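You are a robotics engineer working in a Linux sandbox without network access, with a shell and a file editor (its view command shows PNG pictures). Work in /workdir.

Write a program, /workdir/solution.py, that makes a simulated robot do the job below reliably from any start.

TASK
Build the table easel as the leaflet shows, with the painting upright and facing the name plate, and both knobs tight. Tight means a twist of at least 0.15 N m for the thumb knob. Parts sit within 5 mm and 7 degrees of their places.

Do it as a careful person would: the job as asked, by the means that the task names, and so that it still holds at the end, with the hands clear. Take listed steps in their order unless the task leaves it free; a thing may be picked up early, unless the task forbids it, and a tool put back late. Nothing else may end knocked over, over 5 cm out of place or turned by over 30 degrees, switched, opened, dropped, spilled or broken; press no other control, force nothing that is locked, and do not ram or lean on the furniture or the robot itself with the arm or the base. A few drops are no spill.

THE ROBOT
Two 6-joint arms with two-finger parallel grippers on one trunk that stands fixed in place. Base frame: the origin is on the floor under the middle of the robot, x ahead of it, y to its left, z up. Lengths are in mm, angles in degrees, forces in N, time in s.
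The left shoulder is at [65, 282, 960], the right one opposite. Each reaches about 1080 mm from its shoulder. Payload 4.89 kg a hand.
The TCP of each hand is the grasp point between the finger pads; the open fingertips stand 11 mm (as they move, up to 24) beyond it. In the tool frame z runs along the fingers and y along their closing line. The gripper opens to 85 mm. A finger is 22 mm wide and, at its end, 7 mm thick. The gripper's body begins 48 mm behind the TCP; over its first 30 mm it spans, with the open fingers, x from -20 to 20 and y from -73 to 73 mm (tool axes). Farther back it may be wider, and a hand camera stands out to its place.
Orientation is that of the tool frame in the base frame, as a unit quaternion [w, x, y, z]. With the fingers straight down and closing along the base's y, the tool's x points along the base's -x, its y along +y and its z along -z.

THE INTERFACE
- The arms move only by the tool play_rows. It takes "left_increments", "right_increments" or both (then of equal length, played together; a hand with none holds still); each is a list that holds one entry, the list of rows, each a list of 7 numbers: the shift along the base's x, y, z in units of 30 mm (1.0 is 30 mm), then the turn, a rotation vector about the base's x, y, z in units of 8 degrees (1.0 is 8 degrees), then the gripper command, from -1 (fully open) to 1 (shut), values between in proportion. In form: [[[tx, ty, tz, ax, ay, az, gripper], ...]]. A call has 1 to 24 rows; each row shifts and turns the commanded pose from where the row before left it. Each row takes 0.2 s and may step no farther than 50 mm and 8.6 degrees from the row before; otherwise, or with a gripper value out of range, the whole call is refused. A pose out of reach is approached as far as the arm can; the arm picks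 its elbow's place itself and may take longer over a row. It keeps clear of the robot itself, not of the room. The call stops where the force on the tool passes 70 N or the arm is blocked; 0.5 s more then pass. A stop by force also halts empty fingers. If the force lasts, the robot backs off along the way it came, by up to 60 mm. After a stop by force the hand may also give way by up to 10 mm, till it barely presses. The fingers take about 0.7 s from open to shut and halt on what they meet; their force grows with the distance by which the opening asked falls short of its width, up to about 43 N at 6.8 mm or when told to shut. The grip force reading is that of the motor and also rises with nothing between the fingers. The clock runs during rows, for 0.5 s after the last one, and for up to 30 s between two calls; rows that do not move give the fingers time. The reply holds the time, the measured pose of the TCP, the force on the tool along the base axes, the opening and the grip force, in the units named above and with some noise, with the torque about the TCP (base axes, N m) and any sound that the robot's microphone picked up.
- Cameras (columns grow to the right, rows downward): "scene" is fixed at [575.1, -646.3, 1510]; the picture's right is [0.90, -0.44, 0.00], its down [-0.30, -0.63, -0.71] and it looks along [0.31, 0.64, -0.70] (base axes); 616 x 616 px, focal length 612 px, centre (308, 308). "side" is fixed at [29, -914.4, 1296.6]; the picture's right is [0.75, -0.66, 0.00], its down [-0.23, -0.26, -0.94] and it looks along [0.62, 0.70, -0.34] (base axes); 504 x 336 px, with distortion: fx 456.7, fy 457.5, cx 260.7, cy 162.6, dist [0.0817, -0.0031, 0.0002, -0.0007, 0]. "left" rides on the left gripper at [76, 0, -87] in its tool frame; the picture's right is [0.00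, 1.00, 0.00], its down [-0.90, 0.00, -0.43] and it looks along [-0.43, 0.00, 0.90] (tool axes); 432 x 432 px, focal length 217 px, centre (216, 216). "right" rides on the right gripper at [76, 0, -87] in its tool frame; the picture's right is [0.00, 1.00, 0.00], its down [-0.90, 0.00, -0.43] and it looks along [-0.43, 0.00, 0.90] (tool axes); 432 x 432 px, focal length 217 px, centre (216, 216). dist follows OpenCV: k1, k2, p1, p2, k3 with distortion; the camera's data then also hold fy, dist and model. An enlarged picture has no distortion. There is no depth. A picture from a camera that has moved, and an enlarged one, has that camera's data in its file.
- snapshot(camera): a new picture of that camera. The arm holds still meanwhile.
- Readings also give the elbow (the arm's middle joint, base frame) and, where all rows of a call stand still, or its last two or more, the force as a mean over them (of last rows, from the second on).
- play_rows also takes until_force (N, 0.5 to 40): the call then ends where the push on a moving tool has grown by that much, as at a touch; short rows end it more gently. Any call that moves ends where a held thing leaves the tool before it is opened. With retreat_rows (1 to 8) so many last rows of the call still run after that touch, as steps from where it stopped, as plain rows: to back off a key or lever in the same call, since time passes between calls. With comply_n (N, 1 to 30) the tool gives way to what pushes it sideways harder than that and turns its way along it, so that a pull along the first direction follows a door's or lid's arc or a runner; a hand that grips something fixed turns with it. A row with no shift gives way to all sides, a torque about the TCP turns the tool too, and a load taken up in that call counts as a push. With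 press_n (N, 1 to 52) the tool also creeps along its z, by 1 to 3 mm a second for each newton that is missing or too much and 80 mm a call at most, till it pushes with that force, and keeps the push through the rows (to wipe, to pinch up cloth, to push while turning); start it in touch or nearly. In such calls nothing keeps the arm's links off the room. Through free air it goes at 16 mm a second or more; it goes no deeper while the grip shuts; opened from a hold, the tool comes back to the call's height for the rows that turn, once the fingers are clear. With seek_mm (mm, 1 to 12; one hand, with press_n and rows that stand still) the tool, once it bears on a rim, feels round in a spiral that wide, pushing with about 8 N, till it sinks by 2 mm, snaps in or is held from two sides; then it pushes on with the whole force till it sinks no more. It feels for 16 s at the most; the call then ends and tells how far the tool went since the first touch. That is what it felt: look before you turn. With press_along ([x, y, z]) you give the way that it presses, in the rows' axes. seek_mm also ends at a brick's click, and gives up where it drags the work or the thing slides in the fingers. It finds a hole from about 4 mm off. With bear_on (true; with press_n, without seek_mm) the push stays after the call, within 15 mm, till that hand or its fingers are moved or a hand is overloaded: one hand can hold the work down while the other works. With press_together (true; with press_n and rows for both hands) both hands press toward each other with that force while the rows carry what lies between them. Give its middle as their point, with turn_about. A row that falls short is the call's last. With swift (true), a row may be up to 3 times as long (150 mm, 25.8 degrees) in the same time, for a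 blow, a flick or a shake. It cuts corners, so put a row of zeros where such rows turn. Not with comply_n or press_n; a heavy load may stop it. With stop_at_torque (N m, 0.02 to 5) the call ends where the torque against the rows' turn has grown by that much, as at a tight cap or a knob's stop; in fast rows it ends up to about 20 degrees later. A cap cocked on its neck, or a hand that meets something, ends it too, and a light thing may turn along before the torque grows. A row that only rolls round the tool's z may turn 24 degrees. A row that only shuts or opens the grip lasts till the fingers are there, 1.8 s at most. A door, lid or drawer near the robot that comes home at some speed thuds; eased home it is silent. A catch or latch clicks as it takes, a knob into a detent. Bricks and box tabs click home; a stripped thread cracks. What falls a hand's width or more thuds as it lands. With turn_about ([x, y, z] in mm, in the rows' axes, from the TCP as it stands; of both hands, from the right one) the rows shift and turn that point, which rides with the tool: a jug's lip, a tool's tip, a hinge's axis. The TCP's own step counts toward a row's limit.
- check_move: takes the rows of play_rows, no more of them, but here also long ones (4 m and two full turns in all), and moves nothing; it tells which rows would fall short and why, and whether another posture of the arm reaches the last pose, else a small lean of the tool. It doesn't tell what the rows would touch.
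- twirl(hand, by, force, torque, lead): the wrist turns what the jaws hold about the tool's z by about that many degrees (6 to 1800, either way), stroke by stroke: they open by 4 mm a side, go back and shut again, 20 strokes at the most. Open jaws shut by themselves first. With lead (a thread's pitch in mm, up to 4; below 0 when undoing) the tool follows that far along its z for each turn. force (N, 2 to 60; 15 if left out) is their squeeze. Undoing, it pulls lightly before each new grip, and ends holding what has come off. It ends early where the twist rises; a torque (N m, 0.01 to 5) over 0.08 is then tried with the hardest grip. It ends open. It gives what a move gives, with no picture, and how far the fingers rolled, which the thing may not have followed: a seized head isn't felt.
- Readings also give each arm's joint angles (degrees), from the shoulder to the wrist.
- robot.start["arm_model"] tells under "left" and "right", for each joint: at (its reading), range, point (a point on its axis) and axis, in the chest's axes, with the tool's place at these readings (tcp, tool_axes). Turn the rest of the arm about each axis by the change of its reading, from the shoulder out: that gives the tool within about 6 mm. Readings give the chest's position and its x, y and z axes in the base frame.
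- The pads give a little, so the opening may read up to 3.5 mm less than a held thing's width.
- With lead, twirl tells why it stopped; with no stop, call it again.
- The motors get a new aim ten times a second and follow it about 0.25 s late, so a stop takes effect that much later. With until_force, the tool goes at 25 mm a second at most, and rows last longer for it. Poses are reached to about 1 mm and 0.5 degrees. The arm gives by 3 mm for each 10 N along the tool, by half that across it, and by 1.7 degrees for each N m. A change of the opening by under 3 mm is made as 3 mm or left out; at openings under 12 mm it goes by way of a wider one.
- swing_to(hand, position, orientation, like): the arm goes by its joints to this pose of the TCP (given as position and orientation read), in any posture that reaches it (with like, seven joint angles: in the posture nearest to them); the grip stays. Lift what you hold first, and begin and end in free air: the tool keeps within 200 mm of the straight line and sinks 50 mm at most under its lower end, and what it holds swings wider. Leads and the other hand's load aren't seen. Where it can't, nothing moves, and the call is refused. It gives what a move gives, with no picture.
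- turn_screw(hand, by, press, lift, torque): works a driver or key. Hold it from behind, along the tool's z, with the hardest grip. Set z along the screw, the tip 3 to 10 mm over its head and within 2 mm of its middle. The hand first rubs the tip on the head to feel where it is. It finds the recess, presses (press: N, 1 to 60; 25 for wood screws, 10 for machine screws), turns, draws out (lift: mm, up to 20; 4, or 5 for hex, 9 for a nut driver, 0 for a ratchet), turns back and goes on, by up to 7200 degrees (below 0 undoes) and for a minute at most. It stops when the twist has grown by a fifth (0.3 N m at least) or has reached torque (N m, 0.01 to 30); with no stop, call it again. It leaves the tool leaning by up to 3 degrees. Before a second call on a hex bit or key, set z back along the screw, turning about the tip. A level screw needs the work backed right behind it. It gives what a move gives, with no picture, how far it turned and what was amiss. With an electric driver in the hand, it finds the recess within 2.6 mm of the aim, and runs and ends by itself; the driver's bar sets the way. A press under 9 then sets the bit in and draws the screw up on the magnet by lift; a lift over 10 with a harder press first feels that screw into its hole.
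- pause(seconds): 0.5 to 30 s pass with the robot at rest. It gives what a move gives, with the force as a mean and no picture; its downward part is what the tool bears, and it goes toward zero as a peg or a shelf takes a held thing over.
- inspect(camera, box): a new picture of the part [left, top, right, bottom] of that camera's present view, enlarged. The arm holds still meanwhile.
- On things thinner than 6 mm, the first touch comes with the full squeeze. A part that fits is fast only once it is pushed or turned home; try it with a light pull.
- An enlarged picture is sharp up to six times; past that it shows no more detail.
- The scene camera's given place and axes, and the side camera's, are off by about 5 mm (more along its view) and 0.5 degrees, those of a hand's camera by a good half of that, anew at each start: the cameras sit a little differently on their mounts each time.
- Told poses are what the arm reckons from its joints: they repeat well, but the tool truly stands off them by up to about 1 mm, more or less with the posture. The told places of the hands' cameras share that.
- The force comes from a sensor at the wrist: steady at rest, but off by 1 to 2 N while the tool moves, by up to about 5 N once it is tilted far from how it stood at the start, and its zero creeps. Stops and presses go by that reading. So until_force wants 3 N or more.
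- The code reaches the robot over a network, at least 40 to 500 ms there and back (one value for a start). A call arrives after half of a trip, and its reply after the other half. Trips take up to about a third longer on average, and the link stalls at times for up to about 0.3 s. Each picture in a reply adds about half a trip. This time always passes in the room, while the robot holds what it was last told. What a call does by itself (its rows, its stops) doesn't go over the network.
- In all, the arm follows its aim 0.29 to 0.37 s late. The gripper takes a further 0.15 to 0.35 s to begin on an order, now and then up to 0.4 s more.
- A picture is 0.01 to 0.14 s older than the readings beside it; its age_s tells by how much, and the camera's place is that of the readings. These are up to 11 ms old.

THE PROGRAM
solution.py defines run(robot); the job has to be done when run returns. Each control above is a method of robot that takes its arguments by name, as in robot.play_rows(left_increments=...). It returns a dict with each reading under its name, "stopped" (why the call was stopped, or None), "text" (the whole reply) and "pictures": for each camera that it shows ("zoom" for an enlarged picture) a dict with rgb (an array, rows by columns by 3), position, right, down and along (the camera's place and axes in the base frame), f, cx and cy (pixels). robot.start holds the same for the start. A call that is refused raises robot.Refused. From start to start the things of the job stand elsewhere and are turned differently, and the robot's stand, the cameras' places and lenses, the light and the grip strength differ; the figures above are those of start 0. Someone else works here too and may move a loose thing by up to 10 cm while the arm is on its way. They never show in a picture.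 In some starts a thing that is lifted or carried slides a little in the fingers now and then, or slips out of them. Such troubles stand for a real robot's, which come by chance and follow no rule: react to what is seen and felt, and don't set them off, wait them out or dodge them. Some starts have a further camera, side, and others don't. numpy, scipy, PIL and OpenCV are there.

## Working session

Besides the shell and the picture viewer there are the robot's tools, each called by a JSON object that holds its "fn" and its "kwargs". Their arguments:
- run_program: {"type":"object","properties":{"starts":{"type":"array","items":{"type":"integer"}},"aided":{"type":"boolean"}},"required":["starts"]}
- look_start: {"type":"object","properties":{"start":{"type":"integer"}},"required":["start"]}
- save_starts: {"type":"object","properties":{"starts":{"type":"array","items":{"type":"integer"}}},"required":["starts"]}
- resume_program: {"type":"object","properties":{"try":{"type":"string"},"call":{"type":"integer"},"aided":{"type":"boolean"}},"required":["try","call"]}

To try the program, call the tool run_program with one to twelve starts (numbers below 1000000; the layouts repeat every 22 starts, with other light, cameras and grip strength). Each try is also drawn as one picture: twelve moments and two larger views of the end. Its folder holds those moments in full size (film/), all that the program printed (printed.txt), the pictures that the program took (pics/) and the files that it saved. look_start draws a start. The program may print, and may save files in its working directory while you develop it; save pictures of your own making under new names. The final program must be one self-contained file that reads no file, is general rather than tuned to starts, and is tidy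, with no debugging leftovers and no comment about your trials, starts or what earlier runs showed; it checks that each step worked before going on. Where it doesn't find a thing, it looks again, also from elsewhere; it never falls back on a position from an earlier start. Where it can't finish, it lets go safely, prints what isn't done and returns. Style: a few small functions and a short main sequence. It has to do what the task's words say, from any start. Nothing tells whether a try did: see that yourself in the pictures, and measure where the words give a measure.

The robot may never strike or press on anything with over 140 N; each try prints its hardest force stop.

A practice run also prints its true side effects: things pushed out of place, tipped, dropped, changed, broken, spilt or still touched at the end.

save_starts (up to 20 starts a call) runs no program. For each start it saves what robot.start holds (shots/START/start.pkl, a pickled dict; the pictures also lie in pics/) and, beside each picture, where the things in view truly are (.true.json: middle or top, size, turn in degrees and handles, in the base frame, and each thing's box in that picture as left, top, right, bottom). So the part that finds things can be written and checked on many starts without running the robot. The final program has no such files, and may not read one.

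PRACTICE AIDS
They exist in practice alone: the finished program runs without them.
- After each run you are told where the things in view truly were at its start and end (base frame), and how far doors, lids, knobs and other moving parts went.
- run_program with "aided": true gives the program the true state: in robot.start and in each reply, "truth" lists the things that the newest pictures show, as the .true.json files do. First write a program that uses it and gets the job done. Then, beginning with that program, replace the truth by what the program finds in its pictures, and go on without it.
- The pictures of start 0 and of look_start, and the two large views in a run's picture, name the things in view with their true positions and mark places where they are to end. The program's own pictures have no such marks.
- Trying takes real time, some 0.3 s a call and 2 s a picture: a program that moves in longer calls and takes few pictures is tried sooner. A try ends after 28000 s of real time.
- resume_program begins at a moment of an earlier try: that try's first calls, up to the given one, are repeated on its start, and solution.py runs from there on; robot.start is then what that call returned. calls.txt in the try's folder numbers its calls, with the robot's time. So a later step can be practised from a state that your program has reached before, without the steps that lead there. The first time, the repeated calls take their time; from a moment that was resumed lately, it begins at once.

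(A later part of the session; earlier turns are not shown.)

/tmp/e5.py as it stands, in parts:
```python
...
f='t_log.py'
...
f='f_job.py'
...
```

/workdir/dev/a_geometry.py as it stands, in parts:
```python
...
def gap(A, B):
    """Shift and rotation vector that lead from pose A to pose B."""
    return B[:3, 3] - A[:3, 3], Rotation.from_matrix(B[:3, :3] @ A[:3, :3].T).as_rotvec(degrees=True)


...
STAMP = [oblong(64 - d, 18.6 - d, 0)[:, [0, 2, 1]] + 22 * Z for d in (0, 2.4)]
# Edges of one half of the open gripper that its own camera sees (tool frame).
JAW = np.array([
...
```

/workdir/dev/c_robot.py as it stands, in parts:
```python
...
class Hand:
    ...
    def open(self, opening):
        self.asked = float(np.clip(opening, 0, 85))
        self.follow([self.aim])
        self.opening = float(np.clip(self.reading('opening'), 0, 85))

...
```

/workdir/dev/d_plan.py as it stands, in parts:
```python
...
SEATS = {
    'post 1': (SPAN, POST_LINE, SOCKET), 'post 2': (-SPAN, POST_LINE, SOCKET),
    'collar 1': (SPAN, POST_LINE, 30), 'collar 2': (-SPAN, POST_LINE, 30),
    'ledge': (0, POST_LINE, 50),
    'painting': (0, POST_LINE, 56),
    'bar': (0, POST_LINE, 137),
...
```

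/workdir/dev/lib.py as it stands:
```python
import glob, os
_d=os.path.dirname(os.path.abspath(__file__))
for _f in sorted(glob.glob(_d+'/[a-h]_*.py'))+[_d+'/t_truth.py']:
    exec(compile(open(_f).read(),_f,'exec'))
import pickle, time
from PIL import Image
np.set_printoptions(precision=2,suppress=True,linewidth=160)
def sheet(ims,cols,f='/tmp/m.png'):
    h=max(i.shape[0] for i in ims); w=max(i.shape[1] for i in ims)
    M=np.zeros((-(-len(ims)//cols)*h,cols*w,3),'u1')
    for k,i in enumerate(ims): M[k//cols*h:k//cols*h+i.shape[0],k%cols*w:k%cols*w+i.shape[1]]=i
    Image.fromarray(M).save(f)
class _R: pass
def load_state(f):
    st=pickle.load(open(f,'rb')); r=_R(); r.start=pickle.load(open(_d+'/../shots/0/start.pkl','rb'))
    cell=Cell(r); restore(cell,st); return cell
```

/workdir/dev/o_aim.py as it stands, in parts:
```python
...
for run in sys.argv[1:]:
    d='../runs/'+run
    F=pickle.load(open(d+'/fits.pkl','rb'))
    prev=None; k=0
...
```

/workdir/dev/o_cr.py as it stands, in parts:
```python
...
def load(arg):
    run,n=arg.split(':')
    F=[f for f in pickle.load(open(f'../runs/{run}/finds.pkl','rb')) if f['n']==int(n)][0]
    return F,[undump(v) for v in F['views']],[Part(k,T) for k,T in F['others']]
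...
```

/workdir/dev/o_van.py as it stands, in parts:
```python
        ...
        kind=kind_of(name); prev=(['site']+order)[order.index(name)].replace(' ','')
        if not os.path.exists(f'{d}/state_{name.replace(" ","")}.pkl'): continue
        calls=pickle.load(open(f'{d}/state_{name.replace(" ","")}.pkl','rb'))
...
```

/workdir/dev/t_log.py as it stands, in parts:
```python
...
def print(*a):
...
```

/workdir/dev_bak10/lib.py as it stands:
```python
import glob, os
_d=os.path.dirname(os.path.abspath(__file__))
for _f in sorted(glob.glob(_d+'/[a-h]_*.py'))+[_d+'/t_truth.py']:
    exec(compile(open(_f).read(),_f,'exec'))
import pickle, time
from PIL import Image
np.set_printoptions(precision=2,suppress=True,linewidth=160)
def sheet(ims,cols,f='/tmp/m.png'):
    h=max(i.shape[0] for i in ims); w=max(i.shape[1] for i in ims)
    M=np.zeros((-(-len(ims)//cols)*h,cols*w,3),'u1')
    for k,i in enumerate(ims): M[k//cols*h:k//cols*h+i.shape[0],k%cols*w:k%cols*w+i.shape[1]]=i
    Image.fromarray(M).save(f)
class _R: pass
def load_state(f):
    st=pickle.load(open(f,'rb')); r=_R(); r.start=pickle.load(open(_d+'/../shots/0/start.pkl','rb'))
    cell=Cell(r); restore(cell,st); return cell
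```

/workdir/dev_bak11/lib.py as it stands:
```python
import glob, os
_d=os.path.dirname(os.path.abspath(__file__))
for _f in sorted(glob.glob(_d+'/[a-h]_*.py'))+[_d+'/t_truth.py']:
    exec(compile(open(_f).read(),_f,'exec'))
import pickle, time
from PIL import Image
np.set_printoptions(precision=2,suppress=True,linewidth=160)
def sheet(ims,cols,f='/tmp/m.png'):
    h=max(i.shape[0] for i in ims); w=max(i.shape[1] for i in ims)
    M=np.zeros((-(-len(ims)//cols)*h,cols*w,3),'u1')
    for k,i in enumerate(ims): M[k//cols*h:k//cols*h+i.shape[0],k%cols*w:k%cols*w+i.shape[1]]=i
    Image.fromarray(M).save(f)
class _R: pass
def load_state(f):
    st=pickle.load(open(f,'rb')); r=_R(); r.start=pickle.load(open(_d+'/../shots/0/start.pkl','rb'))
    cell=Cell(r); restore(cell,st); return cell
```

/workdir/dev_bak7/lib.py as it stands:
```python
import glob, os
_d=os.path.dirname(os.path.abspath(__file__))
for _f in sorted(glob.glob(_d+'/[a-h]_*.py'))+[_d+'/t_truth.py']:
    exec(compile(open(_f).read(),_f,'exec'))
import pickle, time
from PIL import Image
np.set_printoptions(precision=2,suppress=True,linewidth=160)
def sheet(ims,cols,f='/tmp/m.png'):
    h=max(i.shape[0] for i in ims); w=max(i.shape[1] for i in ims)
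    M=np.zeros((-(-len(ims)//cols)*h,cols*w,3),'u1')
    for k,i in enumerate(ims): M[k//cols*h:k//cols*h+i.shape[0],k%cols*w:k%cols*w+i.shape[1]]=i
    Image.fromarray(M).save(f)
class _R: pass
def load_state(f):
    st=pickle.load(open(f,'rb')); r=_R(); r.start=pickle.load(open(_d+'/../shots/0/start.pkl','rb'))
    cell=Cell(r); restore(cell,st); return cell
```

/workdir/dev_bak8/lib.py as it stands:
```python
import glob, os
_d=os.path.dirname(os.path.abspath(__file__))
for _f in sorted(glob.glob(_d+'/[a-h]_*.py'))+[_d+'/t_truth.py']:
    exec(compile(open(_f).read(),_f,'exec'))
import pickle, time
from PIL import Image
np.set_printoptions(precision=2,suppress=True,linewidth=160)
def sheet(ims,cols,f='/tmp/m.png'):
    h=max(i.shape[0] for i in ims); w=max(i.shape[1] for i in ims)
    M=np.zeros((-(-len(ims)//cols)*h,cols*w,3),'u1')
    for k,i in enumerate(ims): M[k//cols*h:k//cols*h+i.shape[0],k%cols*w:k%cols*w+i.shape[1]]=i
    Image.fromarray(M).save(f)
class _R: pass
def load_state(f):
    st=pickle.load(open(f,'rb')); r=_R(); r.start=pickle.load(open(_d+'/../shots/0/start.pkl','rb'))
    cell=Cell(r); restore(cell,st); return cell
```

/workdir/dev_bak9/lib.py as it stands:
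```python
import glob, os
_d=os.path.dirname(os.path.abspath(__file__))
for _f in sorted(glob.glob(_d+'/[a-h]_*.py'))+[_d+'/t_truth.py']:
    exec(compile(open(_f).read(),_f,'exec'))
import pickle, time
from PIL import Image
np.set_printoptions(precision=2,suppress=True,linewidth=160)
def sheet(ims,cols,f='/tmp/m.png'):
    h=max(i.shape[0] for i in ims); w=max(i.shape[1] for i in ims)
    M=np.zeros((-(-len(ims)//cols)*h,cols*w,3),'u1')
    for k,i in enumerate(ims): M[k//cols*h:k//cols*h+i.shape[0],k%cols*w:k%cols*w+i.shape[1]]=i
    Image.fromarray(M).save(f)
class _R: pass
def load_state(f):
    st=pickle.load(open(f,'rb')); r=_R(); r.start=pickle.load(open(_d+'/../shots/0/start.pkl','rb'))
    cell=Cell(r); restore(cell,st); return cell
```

```bash
cd /workdir/dev && cat > o_aim2.py <<'E'
from lib import *
import sys
for run in sys.argv[1:]:
    d='../runs/'+run
    F=pickle.load(open(d+'/fits.pkl','rb'))
    tools=[f['views'][0]['tool'] for f in F if f['caller']=='locate']
    for name in SEATS:
        p=f'{d}/state_{name.replace(" ","")}.pkl'
        if not os.path.exists(p): continue
        st=pickle.load(open(p,'rb'))
        for h,hn in zip(st['hands'],'LR'):
            T=min(tools,key=lambda T:norm((T-h['aim'])[:3,3]))
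            if norm((T-h['aim'])[:3,3])<6:
                E=inv(h['aim'])@T
                print(run,name,hn,'tool frame',E[:3,3],gap(np.eye(4),E)[1],'base',(T-h['aim'])[:3,3],'mount',h['mount'][:3,3])
E
python o_aim2.py 037_start163 037_start173 037_start171; python - <<'E'
import pickle
s=pickle.load(open('/workdir/runs/037_start163/state_site.pkl','rb'))['start']
print({k:v for k,v in s.items() if k.startswith(('left_p','left_o','right_p','right_o'))})
for h in ('left','right'): print({k:v for k,v in s['pictures'][h].items() if k!='rgb'})
E
grep -h "stop:" ../runs/037_start163/log.txt | head -3
```

```text
037_start163 post 1 L tool frame [ 1.05 -0.06  0.39] [ 0.05  0.21 -0.13] base [-0.63  0.84 -0.39] mount [ 76.2   0.6 -86.6]
037_start163 post 2 L tool frame [ 0.95  0.25 -0.14] [-0.07  0.05  0.19] base [-0.31  0.94 -0.11] mount [ 76.2   0.6 -86.6]
037_start163 collar 1 L tool frame [ 1.46  0.35 -0.81] [0.17 0.35 0.17] base [-0.61  1.58 -0.18] mount [ 76.2   0.6 -86.6]
037_start163 collar 2 L tool frame [-0.59 -0.18  1.11] [-0.02  0.4   0.01] base [ 1.04  0.45 -0.58] mount [ 76.2   0.6 -86.6]
037_start163 ledge L tool frame [0.74 0.63 0.37] [-0.03  0.19  0.19] base [ 0.13  0.96 -0.37] mount [ 76.2   0.6 -86.6]
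037_start163 painting R tool frame [-0.17  0.18 -0.15] [ 0.08  0.29 -0.03] base [ 0.24 -0.04  0.15] mount [ 75.6  -0.9 -87.3]
037_start163 bar L tool frame [1.73 0.17 0.44] [-0.01  0.27  0.17] base [-0.79  1.55 -0.44] mount [ 76.2   0.6 -86.6]
037_start163 rail R tool frame [0.42 0.48 0.2 ] [0.05 0.12 0.28] base [ 0.17  0.62 -0.2 ] mount [ 75.6  -0.9 -87.3]
037_start163 knob 1 L tool frame [ 1.04 -0.44  0.26] [0.31 0.09 0.21] base [-0.93  0.63 -0.26] mount [ 76.2   0.6 -86.6]
037_start163 knob 2 R tool frame [-0.12  1.03  0.15] [ 0.18  0.08 -0.28] base [ 0.93  0.46 -0.15] mount [ 75.6  -0.9 -87.3]
037_start163 crest L tool frame [0.91 0.6  0.04] [ 0.11 -0.04  0.2 ] base [ 0.03  1.09 -0.04] mount [ 76.2   0.6 -86.6]
037_start163 plate L tool frame [ 0.27 -1.86  0.18] [-0.29 -0.37 -0.11] base [-0.84  1.67 -0.28] mount [ 76.2   0.6 -86.6]
037_start173 post 1 L tool frame [0.71 0.02 0.51] [-0.38 -0.24  0.32] base [-0.54  0.08 -0.68] mount [ 75.97   0.6  -86.65]
037_start173 post 2 L tool frame [-0.14 -0.15  0.03] [ 0.04  0.18 -0.12] base [ 0.12 -0.16 -0.03] mount [ 75.97   0.6  -86.65]
037_start173 collar 1 L tool frame [ 1.25  0.09 -0.19] [-0.06  0.21 -0.09] base [ 0.21  1.12 -0.56] mount [ 75.97   0.6  -86.65]
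037_start173 collar 2 L tool frame [-0.17 -0.27  0.7 ] [-0.12  0.21 -0.16] base [ 0.51 -0.33 -0.47] mount [ 75.97   0.6  -86.65]
037_start173 ledge R tool frame [-0.16 -0.34  0.11] [ 0.24 -0.3  -0.23] base [ 0.13 -0.36 -0.11] mount [ 75.8   -0.85 -87.3 ]
037_start173 painting R tool frame [ 0.2  -0.33  0.04] [-0.01 -0.17 -0.22] base [-0.23 -0.31 -0.04] mount [ 75.8   -0.85 -87.3 ]
037_start173 bar L tool frame [ 0.02 -0.55  0.05] [ 0.27  0.09 -0.22] base [-0.07 -0.55 -0.05] mount [ 75.97   0.6  -86.65]
037_start173 rail R tool frame [ 0.6  -0.54  0.41] [ 0.08 -0.32 -0.01] base [-0.65 -0.48 -0.41] mount [ 75.8   -0.85 -87.3 ]
037_start173 knob 1 R tool frame [-0.35  0.22 -0.12] [-0.04 -0.12  0.08] base [0.36 0.19 0.12] mount [ 75.8   -0.85 -87.3 ]
037_start173 knob 2 R tool frame [0.07 0.17 0.19] [ 0.03 -0.04 -0.1 ] base [-0.05  0.18 -0.19] mount [ 75.8   -0.85 -87.3 ]
037_start173 crest L tool frame [0.08 0.28 0.19] [ 0.21 -0.11 -0.02] base [-0.06  0.29 -0.19] mount [ 75.97   0.6  -86.65]
037_start173 plate R tool frame [ 1.46  0.97 -0.43] [ 0.29 -0.04 -0.11] base [-1.09 -1.42 -0.15] mount [ 75.8   -0.85 -87.3 ]
037_start171 post 1 L tool frame [ 0.31 -0.12  0.61] [ 0.38 -0.07  0.15] base [-0.32  0.08 -0.61] mount [ 75.9   0.8 -86.6]
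037_start171 post 2 L tool frame [ 0.72 -0.1   0.34] [-0.06  0.06  0.33] base [-0.65  0.34 -0.34] mount [ 75.9   0.8 -86.6]
037_start171 collar 1 L tool frame [ 0.61 -0.49 -0.09] [0.38 0.11 0.31] base [-0.74 -0.07 -0.28] mount [ 75.9   0.8 -86.6]
037_start171 collar 2 R tool frame [-0.62  0.2   1.45] [-0.29 -0.01 -0.13] base [ 1.2  -0.63 -0.83] mount [ 75.87  -0.98 -87.55]
037_start171 ledge R tool frame [ 0.95 -1.17  0.37] [-0.33  0.17 -0.42] base [ 0.38 -1.46 -0.37] mount [ 75.87  -0.98 -87.55]
037_start171 painting R tool frame [1.08 0.6  0.58] [ 0.09 -0.03  0.02] base [-1.12 -0.51 -0.58] mount [ 75.87  -0.98 -87.55]
037_start171 bar L tool frame [0.14 0.04 0.32] [-0.05 -0.12 -0.38] base [-0.11 -0.1  -0.32] mount [ 75.9   0.8 -86.6]
037_start171 rail R tool frame [0.73 0.2  0.65] [-0.02 -0.02 -0.24] base [-0.59 -0.46 -0.65] mount [ 75.87  -0.98 -87.55]
037_start171 knob 1 R tool frame [1.18 0.69 0.  ] [-0.04 -0.06 -0.13] base [-1.26 -0.54 -0.  ] mount [ 75.87  -0.98 -87.55]
037_start171 knob 2 R tool frame [ 1.22 -0.51 -0.18] [-0.02 -0.2  -0.08] base [-0.31 -1.28  0.18] mount [ 75.87  -0.98 -87.55]
037_start171 crest L tool frame [ 0.79 -0.28 -0.11] [-0.17 -0.3  -0.14] base [-0.23 -0.8   0.11] mount [ 75.9   0.8 -86.6]
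037_start171 plate R tool frame [-1.38  0.56  0.81] [ 0.07  0.34 -0.13] base [ 1.61 -0.49 -0.24] mount [ 75.87  -0.98 -87.55]
{'left_position': [585.2, 267.8, 1030.5], 'left_orientation': [0.0, 0.0, 1.0, 0.0], 'left_opening': 85.0, 'right_position': [536.6, -162.5, 1032.0], 'right_orientation': [0.0, 0.0, 1.0, 0.0], 'right_opening': 85.0}
{'position': array([ 509. ,  268.4, 1117.1]), 'right': array([-5.e-04,  1.e+00,  9.e-04]), 'down': array([9.027e-01, 1.000e-04, 4.303e-01]), 'along': array([ 0.4303,  0.001 , -0.9027]), 'f': 216.8, 'cx': 216.0, 'cy': 216.0, 'age_s': 0.116}
{'position': array([ 461. , -163.4, 1119.3]), 'right': array([-0.   ,  1.   ,  0.001]), 'down': array([ 9.026e-01, -4.000e-04,  4.304e-01]), 'along': array([ 4.304e-01,  9.000e-04, -9.026e-01]), 'f': 216.8, 'cx': 216.0, 'cy': 216.0, 'age_s': 0.123}
      [26] stop: stopped in row 7 (right hand): the force on the tool changed by as muc F [-0.4, -0.4, 1.4] M [0.12, 0.0, 0.04] op 42.1
      [114] stop: stopped in row 9 (left hand): the force on the tool changed by as much F [-1.1, -0.9, 1.8] M [0.0, -0.05, 0.0] op 14.0
      [135] stop: stopped in row 9 (left hand): the force on the tool changed by as much F [-0.5, -0.6, 1.5] M [0.06, 0.03, 0.01] op 14.0
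```

```bash
cd /workdir/dev && ls; cat c_robot.py
```

```text
a_geometry.py
b_vision.py
build.sh
c_robot.py
d_plan.py
e_find.py
e_lost.py
ed.py
f_job.py
g_main.py
lib.py
o_aim.py
o_aim2.py
o_calib.py
o_cr.py
o_cr2.py
o_crest.py
o_d2.py
o_d3.py
o_d4.py
o_dbg.py
o_drop.py
o_f.py
o_f2.py
o_face.py
o_face2.py
o_feat.py
o_feat2.py
o_fing.py
o_hold.py
o_inv.py
o_k150.py
o_k151.py
o_k152.py
o_k153.py
o_knob.py
o_lens.py
o_lens2.py
o_list.py
o_m2.py
o_map.py
o_occ.py
o_peck.py
o_plan.py
o_rack.py
o_rack2.py
o_rack3.py
o_re.py
o_refit.py
o_resid.py
o_right.py
o_s.py
o_s2.py
o_sh.py
o_shape.py
o_shape2.py
o_shape3.py
o_shelf.py
o_shelf2.py
o_show.py
o_slot.py
o_slot2.py
o_stats.py
o_stud.py
o_tab.py
o_van.py
t_collect.py
t_drop.py
t_force.py
t_job.py
t_log.py
t_resume.py
t_seek.py
t_truth.py
t_x.py
tables.pkl
util.py
x0.py


# ---------------------------------------------------------------- the hands

def camera_pose(picture):
    T = shift(*picture['position'])
    T[:3, :3] = Rotation.from_matrix(np.c_[picture['right'], picture['down'], picture['along']]).as_matrix()
    return T


class Hand:
    """One arm with its gripper and camera."""

    def __init__(self, cell, name, side):
        self.cell, self.name, self.side = cell, name, side
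        self.aim = self.pose()                                  # the commanded pose
        self.opening, self.asked = 85.0, 85.0
        self.held = self.hold = None                            # a part, and its pose in the tool frame
        self.source = None                                      # where the held part came from
        self.picture = cell.robot.start['pictures'][name]
        self.mount = inv(self.aim) @ camera_pose(self.picture)  # the camera as told
        self.lens = self.mount                                  # the camera as calibrated
        self.home = tool((440, side * 400, 1060))

    def reading(self, what):
        return self.cell.readings[f'{self.name}_{what}']

    def pose(self):
        T = shift(*self.reading('position'))
        T[:3, :3] = Rotation.from_quat(np.roll(self.reading('orientation'), -1)).as_matrix()
        return T

    def balls(self, T=None, opening=None):
        """The balls of gripper, wrist and forearm with the tool at T; None if out of reach."""
        q = joints(self.side, self.aim if T is None else T)
        if q is None and T is not None:
            return None
        balls = placed(self.aim if T is None else T, gripper(self.opening if opening is None else opening))
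        return balls if q is None else np.r_[balls, links(self.side, q)[1]]

    def occluders(self, T):
        """The gripper's balls that stand before its own camera."""
        balls = gripper(self.opening)
        return placed(T, balls[norm(balls[:, :3] - self.lens[:3, 3], axis=1) > 45])

    def room(self, T, solids, opening=None, load=None):
        """The least distance of the arm at T, and of its load (tool frame), from the solids."""
        balls = self.balls(T, opening)
        if balls is None:
            return -1e3
        if load is not None:
            balls = np.r_[balls, np.c_[carry(T, load), np.zeros(len(load))]]
        return solids.clearance(balls, TABLE - 4)

    def note(self, reply):
        self.cell.readings.update(reply)
        if self.held:
            self.held.T = self.pose() @ self.hold
        return reply['stopped']

    def play(self, path, options):
        """Plays the rows of one call, from the path's first pose on, and tells why they stopped early, if they did."""
        rows = [[*(d / 30).tolist(), *(r / 8).tolist(), 1 - self.asked / 42.5] for d, r in map(gap, path, path[1:])]
        stopped = self.note(self.cell.robot.play_rows(**{f'{self.name}_increments': [rows]}, **options)) or ''
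        d, r = gap(path[-1], self.pose())
        if not stopped and not options and (norm(d) > 10 or norm(r) > 5):
            stopped = 'fell short'
        self.aim = self.pose() if stopped or 'press_n' in options else path[-1]
        if "row's line" in stopped:
            way = path[-1][:3, 3] - path[0][:3, 3]
            self.aim = shift(*way * (way @ (self.aim - path[0])[:3, 3]) / (way @ way)) @ path[0]
        if self.held and ('left the tool' in stopped or self.reading('opening') < self.opening - 3.5):
            self.slipped()
        return stopped

    def follow(self, poses, rest=0, **options):
        """Goes through these poses and tells why it stopped early, if it did. An empty hand has nothing to lose."""
        poses = list(poses) + [poses[-1] if poses else self.aim] * rest
        while poses:
            stopped, done = self.play([self.aim] + poses[:24], options), 24
            if 'left the tool' in stopped:
                done = np.argmin([norm((T - self.aim)[:3, 3]) for T in poses[:24]]) + 1
            elif stopped:
                return stopped
            poses = poses[done:] and line(self.aim, poses[done], 47, 8.4) + poses[done + 1:]
        return None

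    def slipped(self):
        """Gives the load up for lost, unless the fingers have caught it again by its top."""
        part, self.held = self.held, None
        self.follow([], rest=4)
        self.opening = max(0.0, float(self.reading('opening')))
        if self.opening > 2.5:
            top = carry(self.aim, fingertip(self.opening) * Z)[2] + 10
            self.held, self.hold = part, inv(self.aim) @ shift(z=top - part.points()[:, 2].max()) @ part.T
        raise Trouble(f'the {part.kind} slipped in the fingers', part)

    def move(self, T, step=40.0, rest=0):
        """Goes straight to T."""
        self.glide(line(self.aim, T, step), rest)

    def glide(self, poses, rest=0):
        stopped = self.follow(poses, rest)
        if stopped:
            raise Trouble(f'the {self.name} hand {stopped}')

    def open(self, opening):
        self.asked = float(np.clip(opening, 0, 85))
        self.follow([self.aim])
        self.opening = float(np.clip(self.reading('opening'), 0, 85))

    def raised(self, T, height):
        """Joint angles for T lifted by this much, and drawn in as far as the reach demands."""
        inward = (60, self.side * 420, T[2, 3]) - T[:3, 3]
        for pull in (*range(0, 260, 20), -20, -40, -60):
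            q = joints(self.side, shift(*height * Z + pull * inward / norm(inward)) @ T)
            if q is not None:
                return q
        return joints(self.side, shift(z=height) @ T, anyhow=True)

    def route(self, goal):
        """Poses that lead to the goal, over the lowest height that clears everything."""
        solids = self.cell.solids(but=[self.held])
        load = carry(self.hold, OUTLINE[self.held.kind]) if self.held else None
        ends = [self.room(T, solids, load=load) for T in (self.aim, goal)]
        best = (-1e9, None)
        for height in (0, 830, 880, 930, 980, 1030, 1080, 1130, 1180):
            stops = [self.raised(T, max(0, h - T[2, 3])) for T, h in
                     ((self.aim, 0), (self.aim, height), (goal, height), (goal, 0))]
            path = []
            for a, b in zip(stops, stops[1:]):
                n = int(np.abs((b - a) * (1000, 900, 600, 400, 400, 200)).sum() / 22) + 1
                path += [links(self.side, a + (b - a) * k / n)[0] for k in range(1, n + 1)]
            spare = min(self.room(T, solids, load=load) - min(25, *(end - 2 + 0.25 * norm((T - E)[:3, 3])
                        for end, E in zip(ends, (self.aim, goal)))) for T in path)
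            best = max(best, (spare, path), key=lambda option: option[0])
            if spare >= 0:
                break
        rows = [self.aim]
        for T, following in zip(best[1], best[1][1:]):
            d, r = gap(rows[-1], following)
            if norm(d) > 44 or norm(r) > 8:
                rows += line(rows[-1], T, 46, 8.3)
        return rows[1:] + line(rows[-1], goal, 46, 8.3)

    def travel(self, goal, rest=0):
        """Goes to the goal through free air, with the other hand at home."""
        for other in self.cell.hands:
            if other is not self and goal is not self.home and norm((other.aim - other.home)[:3, 3]) > 5:
                other.travel(other.home)
        for _ in range(3):
            if (stopped := self.follow(self.route(goal), rest)) != 'fell short':
                break
        if stopped:
            raise Trouble(f'the {self.name} hand {stopped}')
        d, r = gap(self.aim, self.pose())
        if rest and (norm(d) > 1.5 or norm(r) > 0.6):
            self.aim = self.pose()
            self.move(goal, rest=rest)

    def look(self, points=None, margin=0.0):
        """A picture from the hand's camera, enlarged to these points if any are given."""
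        box = window(self.picture, self.aim @ self.lens, points, margin)
        picture = self.cell.robot.inspect(camera=self.name, box=box)['pictures']['zoom']
        T = camera_pose(picture) @ inv(self.mount)
        view = View(picture, T @ self.lens, self.occluders(T))
        view.tool = T
        return view


def window(picture, eye, points, margin):
    """The square of a camera's picture that holds these points and a margin (mm) around them."""
    size = picture['rgb'].shape[0]
    if points is None:
        return [0, 0, size, size]
    p = carry(inv(eye), points)
    pixels = np.clip((picture['cx'], picture['cy']) + picture['f'] * p[:, :2] / np.maximum(p[:, 2:], 1), 0, size)
    side = int(np.clip(np.ptp(pixels, axis=0).max() + 2 * margin * picture['f'] / p[:, 2].mean(), size / 5, size))
    left, top = np.clip((pixels.min(0) + pixels.max(0) - side) / 2, 0, size - side).astype(int).tolist()
    return [left, top, left + side, top + side]


class Cell:
    """The robot and what it knows of the table."""

    def __init__(self, robot):
        self.robot, self.readings = robot, dict(robot.start)
        self.parts, self.seated, self.table = {}, [], None
        self.hands = [Hand(self, 'left', 1), Hand(self, 'right', -1)]

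    def others(self, *but):
        return [part for part in self.parts.values() if part not in but]

    def solids(self, but=()):
        return Solids(self.others(*but))

    def look(self, points=None, margin=0.0):
        """A picture from the scene camera, enlarged to these points if any are given."""
        start = self.robot.start['pictures']['scene']
        box = window(start, camera_pose(start), points, margin)
        picture = self.robot.inspect(camera='scene', box=box)['pictures']['zoom']
        return View(picture, camera_pose(picture), np.vstack([hand.balls() for hand in self.hands]))
```

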